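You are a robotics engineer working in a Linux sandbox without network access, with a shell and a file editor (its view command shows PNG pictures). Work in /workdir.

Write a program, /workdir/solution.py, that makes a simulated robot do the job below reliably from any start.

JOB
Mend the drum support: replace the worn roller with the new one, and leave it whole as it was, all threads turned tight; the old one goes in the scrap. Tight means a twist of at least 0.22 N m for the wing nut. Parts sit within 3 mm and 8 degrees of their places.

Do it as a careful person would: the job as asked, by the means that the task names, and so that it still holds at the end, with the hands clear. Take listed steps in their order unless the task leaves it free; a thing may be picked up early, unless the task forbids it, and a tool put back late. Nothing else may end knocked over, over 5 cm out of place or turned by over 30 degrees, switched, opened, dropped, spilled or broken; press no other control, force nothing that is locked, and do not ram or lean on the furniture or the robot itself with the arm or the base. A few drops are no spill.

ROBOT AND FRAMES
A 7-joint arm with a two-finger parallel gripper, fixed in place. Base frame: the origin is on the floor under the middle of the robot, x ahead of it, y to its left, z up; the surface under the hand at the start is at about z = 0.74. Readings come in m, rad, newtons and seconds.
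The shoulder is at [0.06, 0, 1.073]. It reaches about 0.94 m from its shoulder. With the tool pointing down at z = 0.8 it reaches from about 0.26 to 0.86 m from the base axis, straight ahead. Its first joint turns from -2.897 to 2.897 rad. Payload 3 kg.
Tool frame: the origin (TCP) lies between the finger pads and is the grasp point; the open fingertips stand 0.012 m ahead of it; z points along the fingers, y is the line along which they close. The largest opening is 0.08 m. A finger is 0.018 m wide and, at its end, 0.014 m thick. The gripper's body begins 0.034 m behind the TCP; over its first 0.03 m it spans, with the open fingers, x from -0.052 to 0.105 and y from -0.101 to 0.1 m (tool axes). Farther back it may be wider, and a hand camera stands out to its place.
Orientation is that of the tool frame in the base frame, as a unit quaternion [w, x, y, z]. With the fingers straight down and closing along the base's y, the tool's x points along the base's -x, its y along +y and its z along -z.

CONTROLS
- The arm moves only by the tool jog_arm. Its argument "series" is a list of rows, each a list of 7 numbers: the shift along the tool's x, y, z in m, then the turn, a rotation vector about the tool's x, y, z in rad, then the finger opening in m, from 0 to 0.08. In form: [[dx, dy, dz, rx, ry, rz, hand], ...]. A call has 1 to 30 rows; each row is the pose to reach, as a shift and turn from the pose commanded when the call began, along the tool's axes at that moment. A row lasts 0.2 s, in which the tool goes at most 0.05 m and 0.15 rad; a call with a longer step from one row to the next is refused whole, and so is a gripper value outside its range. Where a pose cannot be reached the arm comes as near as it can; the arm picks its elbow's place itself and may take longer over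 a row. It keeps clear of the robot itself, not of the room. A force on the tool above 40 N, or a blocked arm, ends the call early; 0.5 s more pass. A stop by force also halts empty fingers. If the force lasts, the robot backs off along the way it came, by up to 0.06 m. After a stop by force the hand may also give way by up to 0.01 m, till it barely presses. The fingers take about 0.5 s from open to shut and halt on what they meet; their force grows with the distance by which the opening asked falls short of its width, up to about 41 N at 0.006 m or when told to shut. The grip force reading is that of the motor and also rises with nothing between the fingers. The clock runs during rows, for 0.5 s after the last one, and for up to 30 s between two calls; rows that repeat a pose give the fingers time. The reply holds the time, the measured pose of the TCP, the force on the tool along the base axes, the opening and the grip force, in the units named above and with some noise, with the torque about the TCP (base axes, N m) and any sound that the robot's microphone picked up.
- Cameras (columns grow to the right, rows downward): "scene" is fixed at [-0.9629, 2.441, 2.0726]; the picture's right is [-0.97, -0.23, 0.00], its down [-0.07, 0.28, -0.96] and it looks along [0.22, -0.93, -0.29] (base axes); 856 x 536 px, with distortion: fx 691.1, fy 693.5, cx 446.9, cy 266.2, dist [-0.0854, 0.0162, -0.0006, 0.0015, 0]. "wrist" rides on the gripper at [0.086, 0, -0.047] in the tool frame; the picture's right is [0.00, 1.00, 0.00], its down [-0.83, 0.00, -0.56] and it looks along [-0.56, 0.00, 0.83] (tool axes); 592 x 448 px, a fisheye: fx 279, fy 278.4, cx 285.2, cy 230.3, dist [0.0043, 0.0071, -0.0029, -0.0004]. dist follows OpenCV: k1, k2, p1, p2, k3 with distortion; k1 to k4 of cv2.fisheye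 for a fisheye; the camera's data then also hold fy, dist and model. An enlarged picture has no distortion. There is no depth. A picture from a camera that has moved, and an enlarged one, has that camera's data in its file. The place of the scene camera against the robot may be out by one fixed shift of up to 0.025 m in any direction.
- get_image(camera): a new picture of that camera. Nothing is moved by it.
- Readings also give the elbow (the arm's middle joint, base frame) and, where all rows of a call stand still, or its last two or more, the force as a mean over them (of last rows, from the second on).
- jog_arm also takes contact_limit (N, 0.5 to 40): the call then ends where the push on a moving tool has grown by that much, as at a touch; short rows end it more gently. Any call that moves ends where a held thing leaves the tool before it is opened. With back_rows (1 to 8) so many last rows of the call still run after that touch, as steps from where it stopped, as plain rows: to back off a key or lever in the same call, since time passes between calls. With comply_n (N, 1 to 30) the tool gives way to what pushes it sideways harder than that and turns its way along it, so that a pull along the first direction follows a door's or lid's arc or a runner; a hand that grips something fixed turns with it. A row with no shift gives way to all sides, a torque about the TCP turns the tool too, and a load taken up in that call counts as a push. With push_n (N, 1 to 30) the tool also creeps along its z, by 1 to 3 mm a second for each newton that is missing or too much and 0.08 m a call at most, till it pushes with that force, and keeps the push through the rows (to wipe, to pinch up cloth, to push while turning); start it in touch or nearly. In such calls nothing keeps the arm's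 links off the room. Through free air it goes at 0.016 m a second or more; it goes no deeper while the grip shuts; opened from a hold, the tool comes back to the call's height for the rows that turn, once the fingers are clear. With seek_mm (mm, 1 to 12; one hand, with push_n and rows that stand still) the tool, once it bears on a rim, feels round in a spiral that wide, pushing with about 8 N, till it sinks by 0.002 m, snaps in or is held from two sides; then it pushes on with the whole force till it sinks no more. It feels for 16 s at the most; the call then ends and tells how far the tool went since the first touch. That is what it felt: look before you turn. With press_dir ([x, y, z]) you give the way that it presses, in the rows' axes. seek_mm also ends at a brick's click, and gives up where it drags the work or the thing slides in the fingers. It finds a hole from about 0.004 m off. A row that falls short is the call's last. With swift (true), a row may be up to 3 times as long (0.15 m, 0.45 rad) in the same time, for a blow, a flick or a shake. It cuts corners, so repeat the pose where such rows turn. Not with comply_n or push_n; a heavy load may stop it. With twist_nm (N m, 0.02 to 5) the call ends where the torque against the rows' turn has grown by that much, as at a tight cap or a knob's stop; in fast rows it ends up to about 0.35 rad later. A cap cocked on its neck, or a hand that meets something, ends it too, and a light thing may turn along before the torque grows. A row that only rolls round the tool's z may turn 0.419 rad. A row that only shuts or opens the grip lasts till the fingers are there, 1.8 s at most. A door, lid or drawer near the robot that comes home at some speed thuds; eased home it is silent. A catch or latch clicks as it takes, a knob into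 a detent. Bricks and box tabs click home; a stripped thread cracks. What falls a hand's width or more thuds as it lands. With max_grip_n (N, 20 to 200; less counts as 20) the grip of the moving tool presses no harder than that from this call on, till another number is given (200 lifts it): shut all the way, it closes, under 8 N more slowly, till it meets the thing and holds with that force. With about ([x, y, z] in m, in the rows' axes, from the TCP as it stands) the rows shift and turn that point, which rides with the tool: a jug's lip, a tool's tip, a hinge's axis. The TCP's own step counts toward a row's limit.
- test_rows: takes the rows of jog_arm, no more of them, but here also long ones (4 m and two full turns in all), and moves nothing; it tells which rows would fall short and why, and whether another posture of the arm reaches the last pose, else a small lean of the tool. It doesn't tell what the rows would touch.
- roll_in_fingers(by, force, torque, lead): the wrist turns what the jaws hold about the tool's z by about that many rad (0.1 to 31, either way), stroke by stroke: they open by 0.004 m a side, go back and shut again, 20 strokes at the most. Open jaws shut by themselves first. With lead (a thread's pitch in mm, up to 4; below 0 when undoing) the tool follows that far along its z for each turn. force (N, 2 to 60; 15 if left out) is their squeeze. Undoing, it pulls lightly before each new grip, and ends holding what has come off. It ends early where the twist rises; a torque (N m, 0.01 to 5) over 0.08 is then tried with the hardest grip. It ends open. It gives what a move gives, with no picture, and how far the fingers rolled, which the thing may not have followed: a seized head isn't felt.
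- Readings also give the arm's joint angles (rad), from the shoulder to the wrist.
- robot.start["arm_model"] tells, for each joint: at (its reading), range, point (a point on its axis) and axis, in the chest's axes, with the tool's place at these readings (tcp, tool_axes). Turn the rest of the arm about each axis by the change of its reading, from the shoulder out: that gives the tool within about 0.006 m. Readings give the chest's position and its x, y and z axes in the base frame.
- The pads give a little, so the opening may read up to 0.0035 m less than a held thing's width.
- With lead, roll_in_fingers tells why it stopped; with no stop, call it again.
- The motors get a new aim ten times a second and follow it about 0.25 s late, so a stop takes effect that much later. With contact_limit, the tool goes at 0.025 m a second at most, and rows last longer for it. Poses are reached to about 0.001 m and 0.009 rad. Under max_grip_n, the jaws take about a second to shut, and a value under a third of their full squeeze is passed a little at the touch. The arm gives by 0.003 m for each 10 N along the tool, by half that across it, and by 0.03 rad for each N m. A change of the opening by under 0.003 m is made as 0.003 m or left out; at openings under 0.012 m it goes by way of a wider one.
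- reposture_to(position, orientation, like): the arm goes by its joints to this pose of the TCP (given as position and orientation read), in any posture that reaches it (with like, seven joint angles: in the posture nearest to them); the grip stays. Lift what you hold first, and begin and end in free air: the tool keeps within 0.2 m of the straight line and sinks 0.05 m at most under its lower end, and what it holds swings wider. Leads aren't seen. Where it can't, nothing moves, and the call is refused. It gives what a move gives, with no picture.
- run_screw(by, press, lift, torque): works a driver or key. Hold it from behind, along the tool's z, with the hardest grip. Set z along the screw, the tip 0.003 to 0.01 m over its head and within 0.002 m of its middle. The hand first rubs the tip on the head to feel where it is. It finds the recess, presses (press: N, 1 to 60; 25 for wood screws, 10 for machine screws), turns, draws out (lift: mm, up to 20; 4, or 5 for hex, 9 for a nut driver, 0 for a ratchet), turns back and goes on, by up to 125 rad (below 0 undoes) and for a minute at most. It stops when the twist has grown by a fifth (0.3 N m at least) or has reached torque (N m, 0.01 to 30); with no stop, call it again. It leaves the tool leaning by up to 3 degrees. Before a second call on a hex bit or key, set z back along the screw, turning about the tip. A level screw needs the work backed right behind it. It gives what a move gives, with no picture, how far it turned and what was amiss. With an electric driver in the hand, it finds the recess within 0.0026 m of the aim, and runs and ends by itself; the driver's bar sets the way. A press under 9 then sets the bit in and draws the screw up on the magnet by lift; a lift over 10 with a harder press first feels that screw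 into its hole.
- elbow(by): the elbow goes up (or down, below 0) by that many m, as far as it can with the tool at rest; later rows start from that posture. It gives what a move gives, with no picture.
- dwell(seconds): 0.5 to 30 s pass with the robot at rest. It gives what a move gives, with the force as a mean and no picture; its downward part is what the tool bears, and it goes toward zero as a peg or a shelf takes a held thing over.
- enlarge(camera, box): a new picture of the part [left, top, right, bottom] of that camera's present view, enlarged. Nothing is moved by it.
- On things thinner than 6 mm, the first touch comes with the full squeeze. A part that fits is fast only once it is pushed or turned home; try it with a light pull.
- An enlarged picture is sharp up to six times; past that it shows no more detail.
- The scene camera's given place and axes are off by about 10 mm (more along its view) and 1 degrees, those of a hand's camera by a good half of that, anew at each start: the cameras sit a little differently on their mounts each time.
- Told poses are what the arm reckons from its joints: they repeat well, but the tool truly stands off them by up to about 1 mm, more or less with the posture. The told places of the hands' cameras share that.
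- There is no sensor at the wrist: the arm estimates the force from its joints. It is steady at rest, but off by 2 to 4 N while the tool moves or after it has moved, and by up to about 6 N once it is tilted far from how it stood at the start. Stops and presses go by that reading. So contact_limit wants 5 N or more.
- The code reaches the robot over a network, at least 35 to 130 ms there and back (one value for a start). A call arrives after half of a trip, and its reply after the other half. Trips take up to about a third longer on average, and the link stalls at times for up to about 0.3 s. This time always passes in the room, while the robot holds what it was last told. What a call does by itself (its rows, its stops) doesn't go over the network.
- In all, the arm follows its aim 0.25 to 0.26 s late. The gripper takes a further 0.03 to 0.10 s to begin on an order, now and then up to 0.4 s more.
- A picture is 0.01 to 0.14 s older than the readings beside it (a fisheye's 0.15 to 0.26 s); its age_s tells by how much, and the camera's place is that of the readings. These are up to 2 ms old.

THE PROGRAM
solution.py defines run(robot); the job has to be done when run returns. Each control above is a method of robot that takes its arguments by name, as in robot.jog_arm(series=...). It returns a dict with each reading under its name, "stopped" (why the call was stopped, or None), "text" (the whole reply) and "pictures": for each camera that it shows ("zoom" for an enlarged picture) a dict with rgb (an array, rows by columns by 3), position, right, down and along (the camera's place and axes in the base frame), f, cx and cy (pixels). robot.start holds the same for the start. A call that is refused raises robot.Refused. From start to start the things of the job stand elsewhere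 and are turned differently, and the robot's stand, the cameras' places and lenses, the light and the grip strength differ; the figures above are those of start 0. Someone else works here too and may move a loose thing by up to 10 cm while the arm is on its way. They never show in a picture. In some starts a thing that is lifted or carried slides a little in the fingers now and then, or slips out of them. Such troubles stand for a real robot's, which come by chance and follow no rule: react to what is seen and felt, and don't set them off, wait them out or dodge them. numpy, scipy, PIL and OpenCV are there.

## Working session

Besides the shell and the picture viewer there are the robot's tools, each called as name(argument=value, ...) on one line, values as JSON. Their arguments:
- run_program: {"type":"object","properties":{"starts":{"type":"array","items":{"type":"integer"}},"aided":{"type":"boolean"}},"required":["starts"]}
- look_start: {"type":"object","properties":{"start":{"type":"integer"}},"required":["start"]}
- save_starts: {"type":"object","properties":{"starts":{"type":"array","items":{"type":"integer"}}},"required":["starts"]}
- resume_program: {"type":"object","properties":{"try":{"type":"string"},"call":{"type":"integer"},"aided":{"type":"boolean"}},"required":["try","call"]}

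Start 0 reads:
time_s: 0.0
position: [0.3941, 0.3976, 1.0118]
orientation: [0.0, 0.001, 1.0, 0.0]
force: [0.0, 0.0, 0.1]
wrist_torque: [0.01, -0.03, 0.02]
finger_gap: 0.0799
gripper_force: 0.0
joint angles: [0.866, -0.014, 0.007, 2.248, 0.0, 0.906, 0.874]
elbow: [0.1099, 0.06, 1.3899]
chest position: [-0.0001, 0.0, 1.073]
chest axes: [[1.0, -0.0004, 0.0], [0.0004, 1.0, 0.0], [0.0, 0.0, 1.0]]
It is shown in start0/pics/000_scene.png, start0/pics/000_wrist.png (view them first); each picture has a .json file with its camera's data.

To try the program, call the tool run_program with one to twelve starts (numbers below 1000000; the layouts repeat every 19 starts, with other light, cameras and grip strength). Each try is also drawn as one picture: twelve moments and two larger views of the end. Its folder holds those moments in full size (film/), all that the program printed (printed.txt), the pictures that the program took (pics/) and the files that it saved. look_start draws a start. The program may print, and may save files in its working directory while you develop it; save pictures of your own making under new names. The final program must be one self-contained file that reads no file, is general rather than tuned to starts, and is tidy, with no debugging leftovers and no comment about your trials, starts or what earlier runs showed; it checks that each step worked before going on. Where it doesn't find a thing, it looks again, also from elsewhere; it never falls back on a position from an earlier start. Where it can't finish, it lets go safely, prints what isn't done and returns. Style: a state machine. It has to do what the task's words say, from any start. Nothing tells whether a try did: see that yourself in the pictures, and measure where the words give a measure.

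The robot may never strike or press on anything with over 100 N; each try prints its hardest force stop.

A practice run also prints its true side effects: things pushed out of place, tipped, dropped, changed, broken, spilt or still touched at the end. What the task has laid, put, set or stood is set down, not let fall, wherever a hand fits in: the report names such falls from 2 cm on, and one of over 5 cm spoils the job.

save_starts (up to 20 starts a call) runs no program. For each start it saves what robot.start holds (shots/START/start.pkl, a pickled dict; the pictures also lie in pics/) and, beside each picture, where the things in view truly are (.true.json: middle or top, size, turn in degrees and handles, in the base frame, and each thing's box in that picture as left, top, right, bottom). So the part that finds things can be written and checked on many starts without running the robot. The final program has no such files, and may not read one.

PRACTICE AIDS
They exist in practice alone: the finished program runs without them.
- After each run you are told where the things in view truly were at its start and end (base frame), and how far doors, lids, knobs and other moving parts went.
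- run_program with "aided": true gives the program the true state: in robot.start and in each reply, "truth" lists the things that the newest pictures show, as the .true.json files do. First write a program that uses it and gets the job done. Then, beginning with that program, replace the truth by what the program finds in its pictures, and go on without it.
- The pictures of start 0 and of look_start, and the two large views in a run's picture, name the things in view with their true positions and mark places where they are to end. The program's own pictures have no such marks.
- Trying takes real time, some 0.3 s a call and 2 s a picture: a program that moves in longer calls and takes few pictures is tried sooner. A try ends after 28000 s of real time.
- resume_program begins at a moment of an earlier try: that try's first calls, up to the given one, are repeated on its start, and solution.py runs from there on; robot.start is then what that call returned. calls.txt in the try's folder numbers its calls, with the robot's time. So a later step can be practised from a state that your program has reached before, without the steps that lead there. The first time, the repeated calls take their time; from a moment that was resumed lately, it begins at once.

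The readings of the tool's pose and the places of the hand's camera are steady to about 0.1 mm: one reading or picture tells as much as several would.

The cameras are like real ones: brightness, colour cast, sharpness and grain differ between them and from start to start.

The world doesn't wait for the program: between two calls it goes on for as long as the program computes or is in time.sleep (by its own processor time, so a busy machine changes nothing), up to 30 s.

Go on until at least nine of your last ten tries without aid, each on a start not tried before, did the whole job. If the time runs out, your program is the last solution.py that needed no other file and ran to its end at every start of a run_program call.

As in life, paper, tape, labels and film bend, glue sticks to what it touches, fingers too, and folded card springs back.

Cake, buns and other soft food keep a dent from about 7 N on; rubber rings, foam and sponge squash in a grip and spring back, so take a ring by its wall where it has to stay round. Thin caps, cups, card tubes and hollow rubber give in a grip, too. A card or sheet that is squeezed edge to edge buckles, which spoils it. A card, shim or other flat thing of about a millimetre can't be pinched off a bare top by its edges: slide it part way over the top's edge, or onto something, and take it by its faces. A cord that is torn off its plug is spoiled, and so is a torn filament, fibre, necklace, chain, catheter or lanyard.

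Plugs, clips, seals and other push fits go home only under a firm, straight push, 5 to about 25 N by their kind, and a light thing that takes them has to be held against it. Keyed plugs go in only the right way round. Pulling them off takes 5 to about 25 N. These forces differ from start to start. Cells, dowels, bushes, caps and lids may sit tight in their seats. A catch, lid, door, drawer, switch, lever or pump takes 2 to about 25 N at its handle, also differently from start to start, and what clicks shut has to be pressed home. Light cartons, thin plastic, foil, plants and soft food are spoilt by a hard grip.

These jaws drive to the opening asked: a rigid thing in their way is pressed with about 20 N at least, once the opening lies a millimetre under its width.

```bash
cd /workdir; ls -laR . | head -50; cat start0/pics/*.json; nproc; python3 -V
```

```text
.:
total 16
drwxr-xr-x  4 agent agent 4096 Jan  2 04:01 .
drwxr-xr-x 22 root  root  4096 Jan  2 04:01 ..
drwxr-xr-x  2 agent agent 4096 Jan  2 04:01 pics
drwxr-xr-x  3 agent agent 4096 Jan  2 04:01 start0

./pics:
total 8
drwxr-xr-x 2 agent agent 4096 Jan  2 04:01 .
drwxr-xr-x 4 agent agent 4096 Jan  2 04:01 ..

./start0:
total 12
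drwxr-xr-x 3 agent agent 4096 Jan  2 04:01 .
drwxr-xr-x 4 agent agent 4096 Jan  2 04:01 ..
drwxr-xr-x 2 agent agent 4096 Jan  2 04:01 pics

./start0/pics:
total 924
drwxr-xr-x 2 agent agent   4096 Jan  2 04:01 .
drwxr-xr-x 3 agent agent   4096 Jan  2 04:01 ..
-rw-r--r-- 1 agent agent    278 Jan  1  1970 000_scene.json
-rw-r--r-- 1 agent agent 542440 Jan  1  1970 000_scene.png
-rw-r--r-- 1 agent agent    274 Jan  1  1970 000_wrist.json
-rw-r--r-- 1 agent agent 381958 Jan  1  1970 000_wrist.png
{"position": [-0.9629, 2.441, 2.0726], "right": [-0.9741, -0.2262, 0.0], "down": [-0.0651, 0.2804, -0.9577], "along": [0.2166, -0.9328, -0.2879], "f": 691.1, "cx": 446.9, "cy": 266.2, "fy": 693.5, "dist": [-0.0854, 0.0162, -0.0006, 0.0015, 0], "model": "radial", "age_s": 0.074}{"position": [0.3073, 0.3974, 1.0589], "right": [0.0032, 1.0, -0.0003], "down": [0.8258, -0.0024, 0.5639], "along": [0.5639, -0.0021, -0.8258], "f": 279.0, "cx": 285.2, "cy": 230.3, "fy": 278.4, "dist": [0.0043, 0.0071, -0.0029, -0.0004], "model": "fisheye", "age_s": 0.186}2
Python 3.13.15
```

View /workdir/start0/pics/000_scene.png

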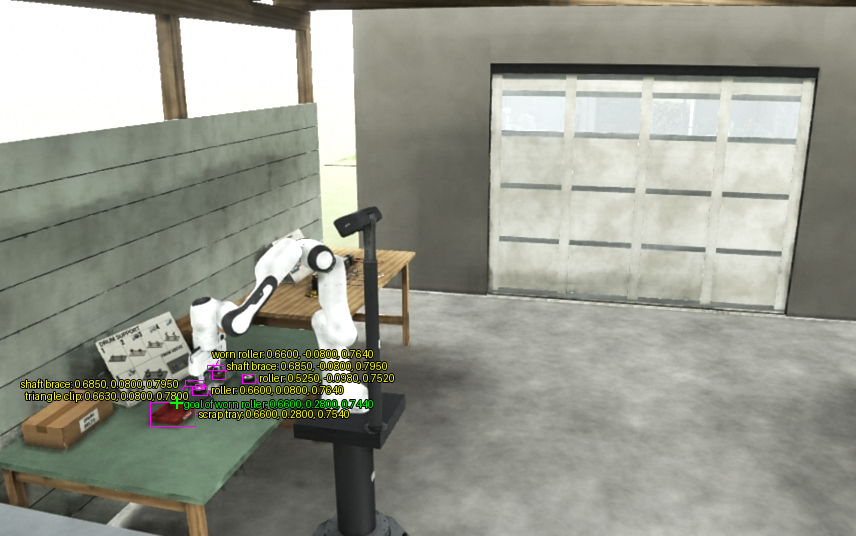

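View /workdir/start0/pics/000_wrist.png

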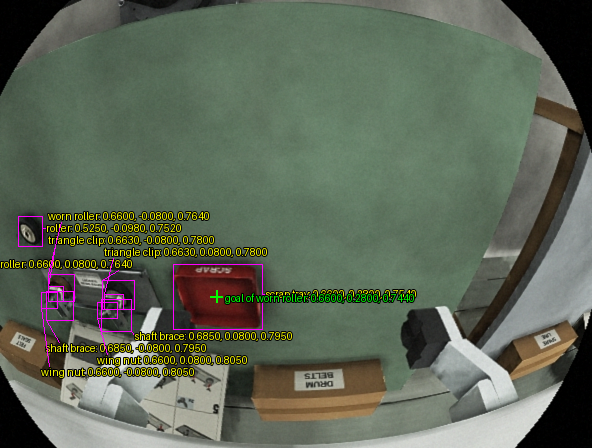

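save_starts(starts=[0,1,2,3,4,5,6,7,8,9,10,11,12,13,14,15,16,17,18])

```text
shots/0: start.pkl, pics/000_scene.true.json, pics/000_wrist.true.json
shots/1: start.pkl, pics/000_scene.true.json, pics/000_wrist.true.json
shots/2: start.pkl, pics/000_scene.true.json, pics/000_wrist.true.json
shots/3: start.pkl, pics/000_scene.true.json, pics/000_wrist.true.json
shots/4: start.pkl, pics/000_scene.true.json, pics/000_wrist.true.json
shots/5: start.pkl, pics/000_scene.true.json, pics/000_wrist.true.json
shots/6: start.pkl, pics/000_scene.true.json, pics/000_wrist.true.json
shots/7: start.pkl, pics/000_scene.true.json, pics/000_wrist.true.json
shots/8: start.pkl, pics/000_scene.true.json, pics/000_wrist.true.json
shots/9: start.pkl, pics/000_scene.true.json, pics/000_wrist.true.json
shots/10: start.pkl, pics/000_scene.true.json, pics/000_wrist.true.json
shots/11: start.pkl, pics/000_scene.true.json, pics/000_wrist.true.json
shots/12: start.pkl, pics/000_scene.true.json, pics/000_wrist.true.json
shots/13: start.pkl, pics/000_scene.true.json, pics/000_wrist.true.json
shots/14: start.pkl, pics/000_scene.true.json, pics/000_wrist.true.json
shots/15: start.pkl, pics/000_scene.true.json, pics/000_wrist.true.json
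shots/16: start.pkl, pics/000_scene.true.json, pics/000_wrist.true.json
shots/17: start.pkl, pics/000_scene.true.json, pics/000_wrist.true.json
shots/18: start.pkl, pics/000_scene.true.json, pics/000_wrist.true.json
```

```bash
cd /workdir; ls -R shots/0; cat shots/0/pics/000_wrist.true.json; echo; cat shots/0/pics/000_scene.true.json; python3 -c "
import pickle
d=pickle.load(open('shots/0/start.pkl','rb'))
for k,v in d.items():
    if k!='pictures': print(k,v)
print({k:{kk:(vv if kk!='rgb' else vv.shape) for kk,vv in v.items()} for k,v in d['pictures'].items()})
"
```

```text
shots/0:
pics
start.pkl

shots/0/pics:
000_scene.json
000_scene.png
000_scene.true.json
000_wrist.json
000_wrist.png
000_wrist.true.json
{"time_s": 0.0, "things": [{"name": "roller", "centre": [0.66, 0.08, 0.764], "size": [0.058, 0.058, 0.024], "yaw": -90.0, "tilt": 0, "foot_top_z": [0.752, 0.776], "box": [102, 280, 134, 309]}, {"name": "shaft brace", "centre": [0.685, 0.08, 0.795], "size": [0.026, 0.078, 0.01], "yaw": -90.0, "tilt": 0, "foot_top_z": [0.79, 0.8], "box": [101, 299, 131, 331]}, {"name": "roller", "centre": [0.525, -0.098, 0.752], "size": [0.058, 0.058, 0.024], "yaw": -125.0, "tilt": 0, "foot_top_z": [0.74, 0.764], "box": [18, 216, 42, 246]}, {"name": "shaft brace", "centre": [0.685, -0.08, 0.795], "size": [0.026, 0.078, 0.01], "yaw": -90.0, "tilt": 0, "foot_top_z": [0.79, 0.8], "box": [46, 291, 73, 320]}, {"name": "triangle clip", "centre": [0.663, 0.08, 0.78], "size": [0.037, 0.032, 0.008], "yaw": -90.0, "tilt": 0, "foot_top_z": [0.776, 0.784], "box": [104, 294, 123, 309]}, {"name": "wing nut", "centre": [0.66, 0.08, 0.805], "size": [0.036, 0.014, 0.024], "yaw": -90.0, "tilt": 0, "foot_top_z": [0.793, 0.817], "box": [97, 302, 117, 318]}, {"name": "triangle clip", "centre": [0.663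, -0.08, 0.78], "size": [0.037, 0.032, 0.008], "yaw": -90.0, "tilt": 0, "foot_top_z": [0.776, 0.784], "box": [48, 286, 63, 301]}, {"name": "wing nut", "centre": [0.66, -0.08, 0.805], "size": [0.036, 0.014, 0.024], "yaw": -90.0, "tilt": 0, "foot_top_z": [0.793, 0.817], "box": [41, 292, 57, 308]}, {"name": "worn roller", "centre": [0.66, -0.08, 0.764], "size": [0.058, 0.058, 0.024], "yaw": -90.0, "tilt": 0, "foot_top_z": [0.752, 0.776], "box": [48, 274, 74, 301]}, {"name": "scrap", "top": [0.66, 0.28, 0.744], "size": [0.12, 0.12], "yaw": -90.0}, {"name": "scrap tray", "centre": [0.66, 0.28, 0.754], "size": [0.13, 0.13, 0.028], "yaw": -90.0, "tilt": 0, "foot_top_z": [0.74, 0.768], "box": [173, 264, 262, 329]}]}
{"time_s": 0.0, "things": [{"name": "roller", "centre": [0.66, 0.08, 0.764], "size": [0.058, 0.058, 0.024], "yaw": -90.0, "tilt": 0, "foot_top_z": [0.752, 0.776], "box": [192, 386, 207, 395]}, {"name": "shaft brace", "centre": [0.685, 0.08, 0.795], "size": [0.026, 0.078, 0.01], "yaw": -90.0, "tilt": 0, "foot_top_z": [0.79, 0.8], "box": [185, 380, 203, 386]}, {"name": "roller", "centre": [0.525, -0.098, 0.752], "size": [0.058, 0.058, 0.024], "yaw": -125.0, "tilt": 0, "foot_top_z": [0.74, 0.764], "box": [242, 374, 255, 383]}, {"name": "shaft brace", "centre": [0.685, -0.08, 0.795], "size": [0.026, 0.078, 0.01], "yaw": -90.0, "tilt": 0, "foot_top_z": [0.79, 0.8], "box": [207, 365, 223, 370]}, {"name": "triangle clip", "centre": [0.663, 0.08, 0.78], "size": [0.037, 0.032, 0.008], "yaw": -90.0, "tilt": 0, "foot_top_z": [0.776, 0.784], "box": [195, 384, 204, 389]}, {"name": "wing nut", "centre": [0.66, 0.08, 0.805], "size": [0.036, 0.014, 0.024], "yaw": -90.0, "tilt": 0, "foot_top_z": [0.793, 0.817]}, {"name": "triangle clip", "centre": [0.663, -0.08, 0.78], "size": [0.037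, 0.032, 0.008], "yaw": -90.0, "tilt": 0, "foot_top_z": [0.776, 0.784]}, {"name": "wing nut", "centre": [0.66, -0.08, 0.805], "size": [0.036, 0.014, 0.024], "yaw": -90.0, "tilt": 0, "foot_top_z": [0.793, 0.817]}, {"name": "worn roller", "centre": [0.66, -0.08, 0.764], "size": [0.058, 0.058, 0.024], "yaw": -90.0, "tilt": 0, "foot_top_z": [0.752, 0.776], "box": [212, 370, 225, 379]}, {"name": "scrap", "top": [0.66, 0.28, 0.744], "size": [0.12, 0.12], "yaw": -90.0}, {"name": "scrap tray", "centre": [0.66, 0.28, 0.754], "size": [0.13, 0.13, 0.028], "yaw": -90.0, "tilt": 0, "foot_top_z": [0.74, 0.768], "box": [150, 402, 195, 426]}]}stopped None
text time_s: 0.0
position: [0.3941, 0.3976, 1.0118]
orientation: [0.0, 0.001, 1.0, 0.0]
force: [0.0, 0.0, 0.1]
wrist_torque: [0.01, -0.03, 0.02]
finger_gap: 0.0799
gripper_force: 0.0
joint angles: [0.866, -0.014, 0.007, 2.248, 0.0, 0.906, 0.874]
elbow: [0.1099, 0.06, 1.3899]
chest position: [-0.0001, 0.0, 1.073]
chest axes: [[1.0, -0.0004, 0.0], [0.0004, 1.0, 0.0], [0.0, 0.0, 1.0]]
time_s 0.0
position [0.3941, 0.3976, 1.0118]
orientation [0.0, 0.001, 1.0, 0.0]
force [0.0, 0.0, 0.1]
wrist_torque [0.01, -0.03, 0.02]
finger_gap 0.0799
gripper_force 0.0
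joint angles [0.866, -0.014, 0.007, 2.248, 0.0, 0.906, 0.874]
elbow [0.1099, 0.06, 1.3899]
chest position [-0.0001, 0.0, 1.073]
chest axes [[1.0, -0.0004, 0.0], [0.0004, 1.0, 0.0], [0.0, 0.0, 1.0]]
arm_model {'at': [0.86533, -0.01431, 0.0075, 2.24886, 0.0, 0.9067, 0.87441], 'range': [[-2.86234, 2.86234], [-1.72788, 1.72788], [-2.86234, 2.86234], [0.10472, 3.03687], [-2.86234, 2.86234], [-0.57596, 3.12414], [-3.64774, 2.07694]], 'point': [[0.06, 0.0, 0.0], [0.06, 0.0, 0.0], [0.0571, -0.0034, 0.316], [0.1101, 0.0598, 0.3171], [0.3372, 0.3304, 0.1456], [0.3372, 0.3304, 0.1456], [0.3937, 0.3979, 0.0386]], 'axis': [[0.0, 0.0, 1.0], [-0.7613, 0.6484, 0.0], [-0.0093, -0.0109, 0.9999], [-0.7661, 0.6427, -0.0001], [0.5063, 0.6034, -0.6161], [-0.7661, 0.6427, -0.0001], [0.0003, 0.0003, -1.0]], 'slides': [False, False, False, False, False, False, False], 'tcp': [0.3938, 0.3979, -0.0614], 'tool_axes': [[-1.0, 0.0017, -0.0003], [0.0017, 1.0, 0.0003], [0.0003, 0.0003, -1.0]]}
{'scene': {'position': array([-0.9629,  2.441 ,  2.0726]), 'right': array([-0.9741, -0.2262,  0.    ]), 'down': array([-0.0651,  0.2804, -0.9577]), 'along': array([ 0.2166, -0.9328, -0.2879]), 'f': 691.1, 'cx': 446.9, 'cy': 266.2, 'fy': 693.5, 'dist': array([-0.0854,  0.0162, -0.0006,  0.0015,  0.    ]), 'model': 'radial', 'age_s': 0.074, 'rgb': (536, 856, 3)}, 'wrist': {'position': array([0.3073, 0.3974, 1.0589]), 'right': array([ 3.2e-03,  1.0e+00, -3.0e-04]), 'down': array([ 0.8258, -0.0024,  0.5639]), 'along': array([ 0.5639, -0.0021, -0.8258]), 'f': 279.0, 'cx': 285.2, 'cy': 230.3, 'fy': 278.4, 'dist': array([ 0.0043,  0.0071, -0.0029, -0.0004]), 'model': 'fisheye', 'age_s': 0.186, 'rgb': (448, 592, 3)}}
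```

```bash
cd /workdir; python3 -c "
import pickle,json
for s in range(19):
    d=pickle.load(open(f'shots/{s}/start.pkl','rb'))
    T={}
    for c in ['scene','wrist']:
        for t in json.load(open(f'shots/{s}/pics/000_{c}.true.json'))['things']:
            T[(t['name'],tuple(t.get('centre',t.get('top'))))]=t
    print(s,d['position'],d['orientation'],d['pictures']['scene']['position'], d['joint angles'], d['arm_model']['point'][0], d['chest position'])
    for k in sorted(T): 
        t=T[k]
        if t['name']!='scrap': print('    ',t['name'],k[1],t['size'],t['yaw'])
" | head -150
python3 -c "
from PIL import Image
W=Image.new('RGB',(592*4,448*5))
for s in range(19):
    W.paste(Image.open(f'shots/{s}/pics/000_wrist.png'),((s%4)*592,(s//4)*448))
W.resize((1776,1680)).save('pics/wr.png')
W=Image.new('RGB',(856*4,536*5))
for s in range(19):
    W.paste(Image.open(f'shots/{s}/pics/000_scene.png'),((s%4)*856,(s//4)*536))
W.resize((2000,1565)).save('pics/sc.png')
"
```

```text
0 [0.3941, 0.3976, 1.0118] [0.0, 0.001, 1.0, 0.0] [-0.9629  2.441   2.0726] [0.866, -0.014, 0.007, 2.248, 0.0, 0.906, 0.874] [0.06, 0.0, 0.0] [-0.0001, 0.0, 1.073]
     roller (0.525, -0.098, 0.752) [0.058, 0.058, 0.024] -125.0
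     roller (0.66, 0.08, 0.764) [0.058, 0.058, 0.024] -90.0
     scrap tray (0.66, 0.28, 0.754) [0.13, 0.13, 0.028] -90.0
     shaft brace (0.685, -0.08, 0.795) [0.026, 0.078, 0.01] -90.0
     shaft brace (0.685, 0.08, 0.795) [0.026, 0.078, 0.01] -90.0
     triangle clip (0.663, -0.08, 0.78) [0.037, 0.032, 0.008] -90.0
     triangle clip (0.663, 0.08, 0.78) [0.037, 0.032, 0.008] -90.0
     wing nut (0.66, -0.08, 0.805) [0.036, 0.014, 0.024] -90.0
     wing nut (0.66, 0.08, 0.805) [0.036, 0.014, 0.024] -90.0
     worn roller (0.66, -0.08, 0.764) [0.058, 0.058, 0.024] -90.0
1 [0.3798, 0.1672, 1.1121] [0.0, 0.0, 1.0, 0.0] [ 0.4121 -0.4759  1.4759] [0.438, -0.618, 0.038, 2.55, 0.023, 1.208, 0.461] [0.06, 0.0, 0.0] [0.0, 0.0, 1.0731]
     roller (0.651, -0.339, 0.752) [0.058, 0.058, 0.024] -74.0
     roller (0.66, 0.03, 0.764) [0.058, 0.058, 0.024] -90.0
     shaft brace (0.685, -0.13, 0.795) [0.026, 0.078, 0.01] -90.0
     shaft brace (0.685, 0.03, 0.795) [0.026, 0.078, 0.01] -90.0
     triangle clip (0.663, -0.13, 0.78) [0.037, 0.032, 0.008] -90.0
     triangle clip (0.663, 0.03, 0.78) [0.037, 0.032, 0.008] -90.0
     wing nut (0.66, -0.13, 0.805) [0.036, 0.014, 0.024] -90.0
     wing nut (0.66, 0.03, 0.805) [0.036, 0.014, 0.024] -90.0
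     worn roller (0.66, -0.13, 0.764) [0.058, 0.058, 0.024] -90.0
2 [0.5593, -0.0166, 1.0473] [0.001, 0.0, 1.0, -0.001] [-1.2657  2.4252  2.1775] [0.014, -0.117, -0.045, 2.271, -0.009, 0.986, -0.026] [0.06, 0.0, 0.0] [-0.0001, 0.0, 1.073]
     leaflet (0.842, 0.123, 0.873) [0.42, 0.193, 0.265] -91.0
     roller (0.61, 0.13, 0.764) [0.058, 0.058, 0.024] -90.0
     roller (0.713, -0.167, 0.752) [0.058, 0.058, 0.024] -21.0
     shaft brace (0.635, -0.03, 0.795) [0.026, 0.078, 0.01] -90.0
     shaft brace (0.635, 0.13, 0.795) [0.026, 0.078, 0.01] -90.0
     triangle clip (0.613, -0.03, 0.78) [0.037, 0.032, 0.008] -90.0
     triangle clip (0.613, 0.13, 0.78) [0.037, 0.032, 0.008] -90.0
     wing nut (0.61, -0.03, 0.805) [0.036, 0.014, 0.024] -90.0
     wing nut (0.61, 0.13, 0.805) [0.036, 0.014, 0.024] -90.0
     worn roller (0.61, -0.03, 0.764) [0.058, 0.058, 0.024] -90.0
3 [0.4942, 0.1593, 1.0303] [0.0, 0.0, 1.0, 0.0] [ 0.0671 -0.4639  1.5019] [0.33, -0.204, 0.021, 2.412, 0.005, 0.934, 0.347] [0.06, 0.0, 0.0] [-0.0, 0.0002, 1.073]
     roller (0.41, 0.594, 0.764) [0.058, 0.058, 0.024] -45.0
     roller (0.675, 0.437, 0.752) [0.058, 0.058, 0.024] -168.0
     shaft brace (0.428, 0.612, 0.795) [0.026, 0.078, 0.01] -45.0
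     shaft brace (0.541, 0.499, 0.795) [0.026, 0.078, 0.01] -45.0
     triangle clip (0.412, 0.596, 0.78) [0.037, 0.032, 0.008] -45.0
     triangle clip (0.525, 0.483, 0.78) [0.037, 0.032, 0.008] -45.0
     wing nut (0.41, 0.594, 0.805) [0.036, 0.014, 0.024] -45.0
     wing nut (0.523, 0.481, 0.805) [0.036, 0.014, 0.024] -45.0
     worn roller (0.523, 0.481, 0.764) [0.058, 0.058, 0.024] -45.0
4 [0.3503, -0.1735, 1.079] [0.001, 0.0, 1.0, 0.0] [-1.4551  2.9805  2.022 ] [-0.461, -0.679, -0.07, 2.677, -0.049, 1.141, -0.496] [0.06, 0.0, 0.0] [-0.0, -0.0, 1.0728]
     roller (0.61, 0.03, 0.764) [0.058, 0.058, 0.024] -90.0
     roller (0.73, -0.11, 0.752) [0.058, 0.058, 0.024] -65.0
     shaft brace (0.635, -0.13, 0.795) [0.026, 0.078, 0.01] -90.0
     shaft brace (0.635, 0.03, 0.795) [0.026, 0.078, 0.01] -90.0
     triangle clip (0.613, -0.13, 0.78) [0.037, 0.032, 0.008] -90.0
     triangle clip (0.613, 0.03, 0.78) [0.037, 0.032, 0.008] -90.0
     wing nut (0.61, -0.13, 0.805) [0.036, 0.014, 0.024] -90.0
     wing nut (0.61, 0.03, 0.805) [0.036, 0.014, 0.024] -90.0
     worn roller (0.61, -0.13, 0.764) [0.058, 0.058, 0.024] -90.0
5 [0.3457, -0.4272, 1.0601] [0.0, 0.0, 1.0, 0.0] [0.4022 0.6175 1.3221] [-0.955, -0.087, -0.026, 2.201, -0.003, 1.028, -0.979] [0.06, 0.0, 0.0] [-0.0001, -0.0, 1.0733]
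     roller (0.539, -0.312, 0.752) [0.058, 0.058, 0.024] -163.0
     roller (0.61, 0.03, 0.764) [0.058, 0.058, 0.024] -90.0
     shaft brace (0.635, -0.13, 0.795) [0.026, 0.078, 0.01] -90.0
     shaft brace (0.635, 0.03, 0.795) [0.026, 0.078, 0.01] -90.0
     triangle clip (0.613, -0.13, 0.78) [0.037, 0.032, 0.008] -90.0
     triangle clip (0.613, 0.03, 0.78) [0.037, 0.032, 0.008] -90.0
     wing nut (0.61, -0.13, 0.805) [0.036, 0.014, 0.024] -90.0
     wing nut (0.61, 0.03, 0.805) [0.036, 0.014, 0.024] -90.0
     worn roller (0.61, -0.13, 0.764) [0.058, 0.058, 0.024] -90.0
6 [0.5101, 0.0619, 1.0173] [0.0, 0.0, 1.0, 0.0] [-0.804   1.4808  2.26  ] [0.134, -0.209, 0.003, 2.454, 0.002, 0.897, 0.136] [0.06, 0.0, 0.0] [-0.0002, -0.0, 1.073]
     roller (0.494, -0.162, 0.752) [0.058, 0.058, 0.024] -90.0
     roller (0.66, 0.13, 0.764) [0.058, 0.058, 0.024] -90.0
     scrap tray (0.66, 0.33, 0.754) [0.13, 0.13, 0.028] -90.0
     shaft brace (0.685, -0.03, 0.795) [0.026, 0.078, 0.01] -90.0
     shaft brace (0.685, 0.13, 0.795) [0.026, 0.078, 0.01] -90.0
     triangle clip (0.663, -0.03, 0.78) [0.037, 0.032, 0.008] -90.0
     triangle clip (0.663, 0.13, 0.78) [0.037, 0.032, 0.008] -90.0
     wing nut (0.66, -0.03, 0.805) [0.036, 0.014, 0.024] -90.0
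     wing nut (0.66, 0.13, 0.805) [0.036, 0.014, 0.024] -90.0
     worn roller (0.66, -0.03, 0.764) [0.058, 0.058, 0.024] -90.0
7 [0.3428, 0.3435, 1.0952] [0.0, 0.001, 1.0, 0.001] [ 0.3931 -0.6219  1.4779] [0.874, -0.33, 0.007, 2.361, 0.003, 1.108, 0.881] [0.06, 0.0, 0.0] [-0.0, 0.0, 1.0729]
     roller (0.66, 0.13, 0.764) [0.058, 0.058, 0.024] -90.0
     roller (0.74, -0.193, 0.752) [0.058, 0.058, 0.024] -155.0
     shaft brace (0.685, -0.03, 0.795) [0.026, 0.078, 0.01] -90.0
     shaft brace (0.685, 0.13, 0.795) [0.026, 0.078, 0.01] -90.0
     triangle clip (0.663, -0.03, 0.78) [0.037, 0.032, 0.008] -90.0
     triangle clip (0.663, 0.13, 0.78) [0.037, 0.032, 0.008] -90.0
     wing nut (0.66, -0.03, 0.805) [0.036, 0.014, 0.024] -90.0
     wing nut (0.66, 0.13, 0.805) [0.036, 0.014, 0.024] -90.0
     worn roller (0.66, -0.03, 0.764) [0.058, 0.058, 0.024] -90.0
8 [0.545, 0.0018, 1.0603] [0.0, 0.001, 1.0, 0.001] [-1.2198  0.6749  2.2098] [0.0, -0.173, 0.003, 2.297, 0.002, 1.019, 0.003] [0.06, 0.0, 0.0] [-0.0, -0.0, 1.073]
     roller (0.516, 0.559, 0.764) [0.058, 0.058, 0.024] -45.0
     roller (0.539, 0.311, 0.752) [0.058, 0.058, 0.024] 24.0
     shaft brace (0.534, 0.576, 0.795) [0.026, 0.078, 0.01] -45.0
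     shaft brace (0.647, 0.463, 0.795) [0.026, 0.078, 0.01] -45.0
     triangle clip (0.518, 0.561, 0.78) [0.037, 0.032, 0.008] -45.0
     triangle clip (0.631, 0.447, 0.78) [0.037, 0.032, 0.008] -45.0
     wing nut (0.516, 0.559, 0.805) [0.036, 0.014, 0.024] -45.0
     wing nut (0.629, 0.446, 0.805) [0.036, 0.014, 0.024] -45.0
     worn roller (0.629, 0.446, 0.764) [0.058, 0.058, 0.024] -45.0
9 [0.5517, 0.0006, 1.0304] [0.0, 0.0, 1.0, 0.0] [ 0.0768 -0.6202  1.5046] [-0.012, -0.119, 0.012, 2.318, 0.002, 0.941, 0.0] [0.06, 0.0, 0.0] [0.0001, 0.0, 1.073]
     roller (0.481, 0.523, 0.764) [0.058, 0.058, 0.024] -45.0
     roller (0.651, 0.249, 0.752) [0.058, 0.058, 0.024] 122.0
     shaft brace (0.498, 0.541, 0.795) [0.026, 0.078, 0.01] -45.0
     shaft brace (0.612, 0.428, 0.795) [0.026, 0.078, 0.01] -45.0
     triangle clip (0.483, 0.525, 0.78) [0.037, 0.032, 0.008] -45.0
     triangle clip (0.596, 0.412, 0.78) [0.037, 0.032, 0.008] -45.0
     wing nut (0.481, 0.523, 0.805) [0.036, 0.014, 0.024] -45.0
     wing nut (0.594, 0.41, 0.805) [0.036, 0.014, 0.024] -45.0
     worn roller (0.594, 0.41, 0.764) [0.058, 0.058, 0.024] -45.0
10 [0.4088, -0.0954, 1.0633] [0.0, 0.0, 1.0, 0.0] [-1.6327  1.8099  2.065 ] [-0.25, -0.574, -0.016, 2.648, -0.01, 1.068, -0.26] [0.06, 0.0, 0.0] [0.0001, -0.0001, 1.0732]
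     roller (0.467, -0.205, 0.752) [0.058, 0.058, 0.024] 132.0
     roller (0.66, -0.02, 0.764) [0.058, 0.058, 0.024] -90.0
     shaft brace (0.685, -0.18, 0.795) [0.026, 0.078, 0.01] -90.0
     shaft brace (0.685, -0.02, 0.795) [0.026, 0.078, 0.01] -90.0
     triangle clip (0.663, -0.18, 0.78) [0.037, 0.032, 0.008] -90.0
     triangle clip (0.663, -0.02, 0.78) [0.037, 0.032, 0.008] -90.0
     wing nut (0.66, -0.18, 0.805) [0.036, 0.014, 0.024] -90.0
     wing nut (0.66, -0.02, 0.805) [0.036, 0.014, 0.024] -90.0
     worn roller (0.66, -0.18, 0.764) [0.058, 0.058, 0.024] -90.0
11 [0.349, 0.3374, 1.06] [0.0, 0.001, 1.0, 0.0] [0.0697 0.6388 1.3125] [0.88, -0.298, -0.016, 2.424, -0.005, 1.016, 0.867] [0.06, 0.0, 0.0] [-0.0, 0.0, 1.073]
     roller (0.375, 0.629, 0.764) [0.058, 0.058, 0.024] -45.0
     roller (0.591, 0.421, 0.752) [0.058, 0.058, 0.024] 172.0
     shaft brace (0.392, 0.647, 0.795) [0.026, 0.078, 0.01] -45.0
     shaft brace (0.506, 0.534, 0.795) [0.026, 0.078, 0.01] -45.0
     triangle clip (0.377, 0.631, 0.78) [0.037, 0.032, 0.008] -45.0
     triangle clip (0.49, 0.518, 0.78) [0.037, 0.032, 0.008] -45.0
     wing nut (0.375, 0.629, 0.805) [0.036, 0.014, 0.024] -45.0
     wing nut (0.488, 0.516, 0.805) [0.036, 0.014, 0.024] -45.0
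     worn roller (0.488, 0.516, 0.764) [0.058, 0.058, 0.024] -45.0
12 [0.1858, 0.4024, 1.0548] [0.001, -0.002, 1.0, 0.0] [-1.2845  1.1895  2.1805] [1.243, -0.363, 0.024, 2.499, 0.009, 1.005, 1.258] [0.06, 0.0, 0.0] [0.0, -0.0001, 1.0731]
     roller (0.419, 0.441, 0.752) [0.058, 0.058, 0.024] -109.0
     roller (0.445, 0.559, 0.764) [0.058, 0.058, 0.024] -45.0
     scrap tray (0.304, 0.7, 0.754) [0.13, 0.13, 0.028] -45.0
     shaft brace (0.463, 0.576, 0.795) [0.026, 0.078, 0.01] -45.0
     shaft brace (0.576, 0.463, 0.795) [0.026, 0.078, 0.01] -45.0
     triangle clip (0.447, 0.561, 0.78) [0.037, 0.032, 0.008] -45.0
     triangle clip (0.56, 0.447, 0.78) [0.037, 0.032, 0.008] -45.0
     wing nut (0.445, 0.559, 0.805) [0.036, 0.014, 0.024] -45.0
     wing nut (0.559, 0.446, 0.805) [0.036, 0.014, 0.024] -45.0
     worn roller (0.559, 0.446, 0.764) [0.058, 0.058, 0.024] -45.0
13 [0.4597, 0.1697, 1.0539] [0.0, -0.001, 1.0, 0.0] [-2.7908  0.6189  2.0155] [0.398, -0.321, 0.003, 2.463, 0.0, 1.0, 0.4] [0.06, 0.0, 0.0] [-0.0, -0.0001, 1.0729]
     roller (0.516, 0.629, 0.764) [0.058, 0.058, 0.024] -45.0
     roller (0.721, 0.396, 0.752) [0.058, 0.058, 0.024] 51.0
     shaft brace (0.534, 0.647, 0.795) [0.026, 0.078, 0.01] -45.0
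     shaft brace (0.647, 0.534, 0.795) [0.026, 0.078, 0.01] -45.0
     triangle clip (0.518, 0.631, 0.78) [0.037, 0.032, 0.008] -45.0
     triangle clip (0.631, 0.518, 0.78) [0.037, 0.032, 0.008] -45.0
     wing nut (0.516, 0.629, 0.805) [0.036, 0.014, 0.024] -45.0
     wing nut (0.629, 0.516, 0.805) [0.036, 0.014, 0.024] -45.0
     worn roller (0.629, 0.516, 0.764) [0.058, 0.058, 0.024] -45.0
14 [0.5195, 0.0276, 1.0941] [0.0, 0.0, 1.0, 0.0] [ 0.212  -0.4753  1.475 ] [0.028, -0.279, 0.03, 2.314, 0.009, 1.107, 0.052] [0.06, 0.0, 0.0] [0.0002, 0.0001, 1.073]
     roller (0.374, 0.444, 0.752) [0.058, 0.058, 0.024] -37.0
     roller (0.516, 0.559, 0.764) [0.058, 0.058, 0.024] -45.0
     shaft brace (0.534, 0.576, 0.795) [0.026, 0.078, 0.01] -45.0
     shaft brace (0.647, 0.463, 0.795) [0.026, 0.078, 0.01] -45.0
     triangle clip (0.518, 0.56, 0.78) [0.037, 0.032, 0.008] -45.0
```

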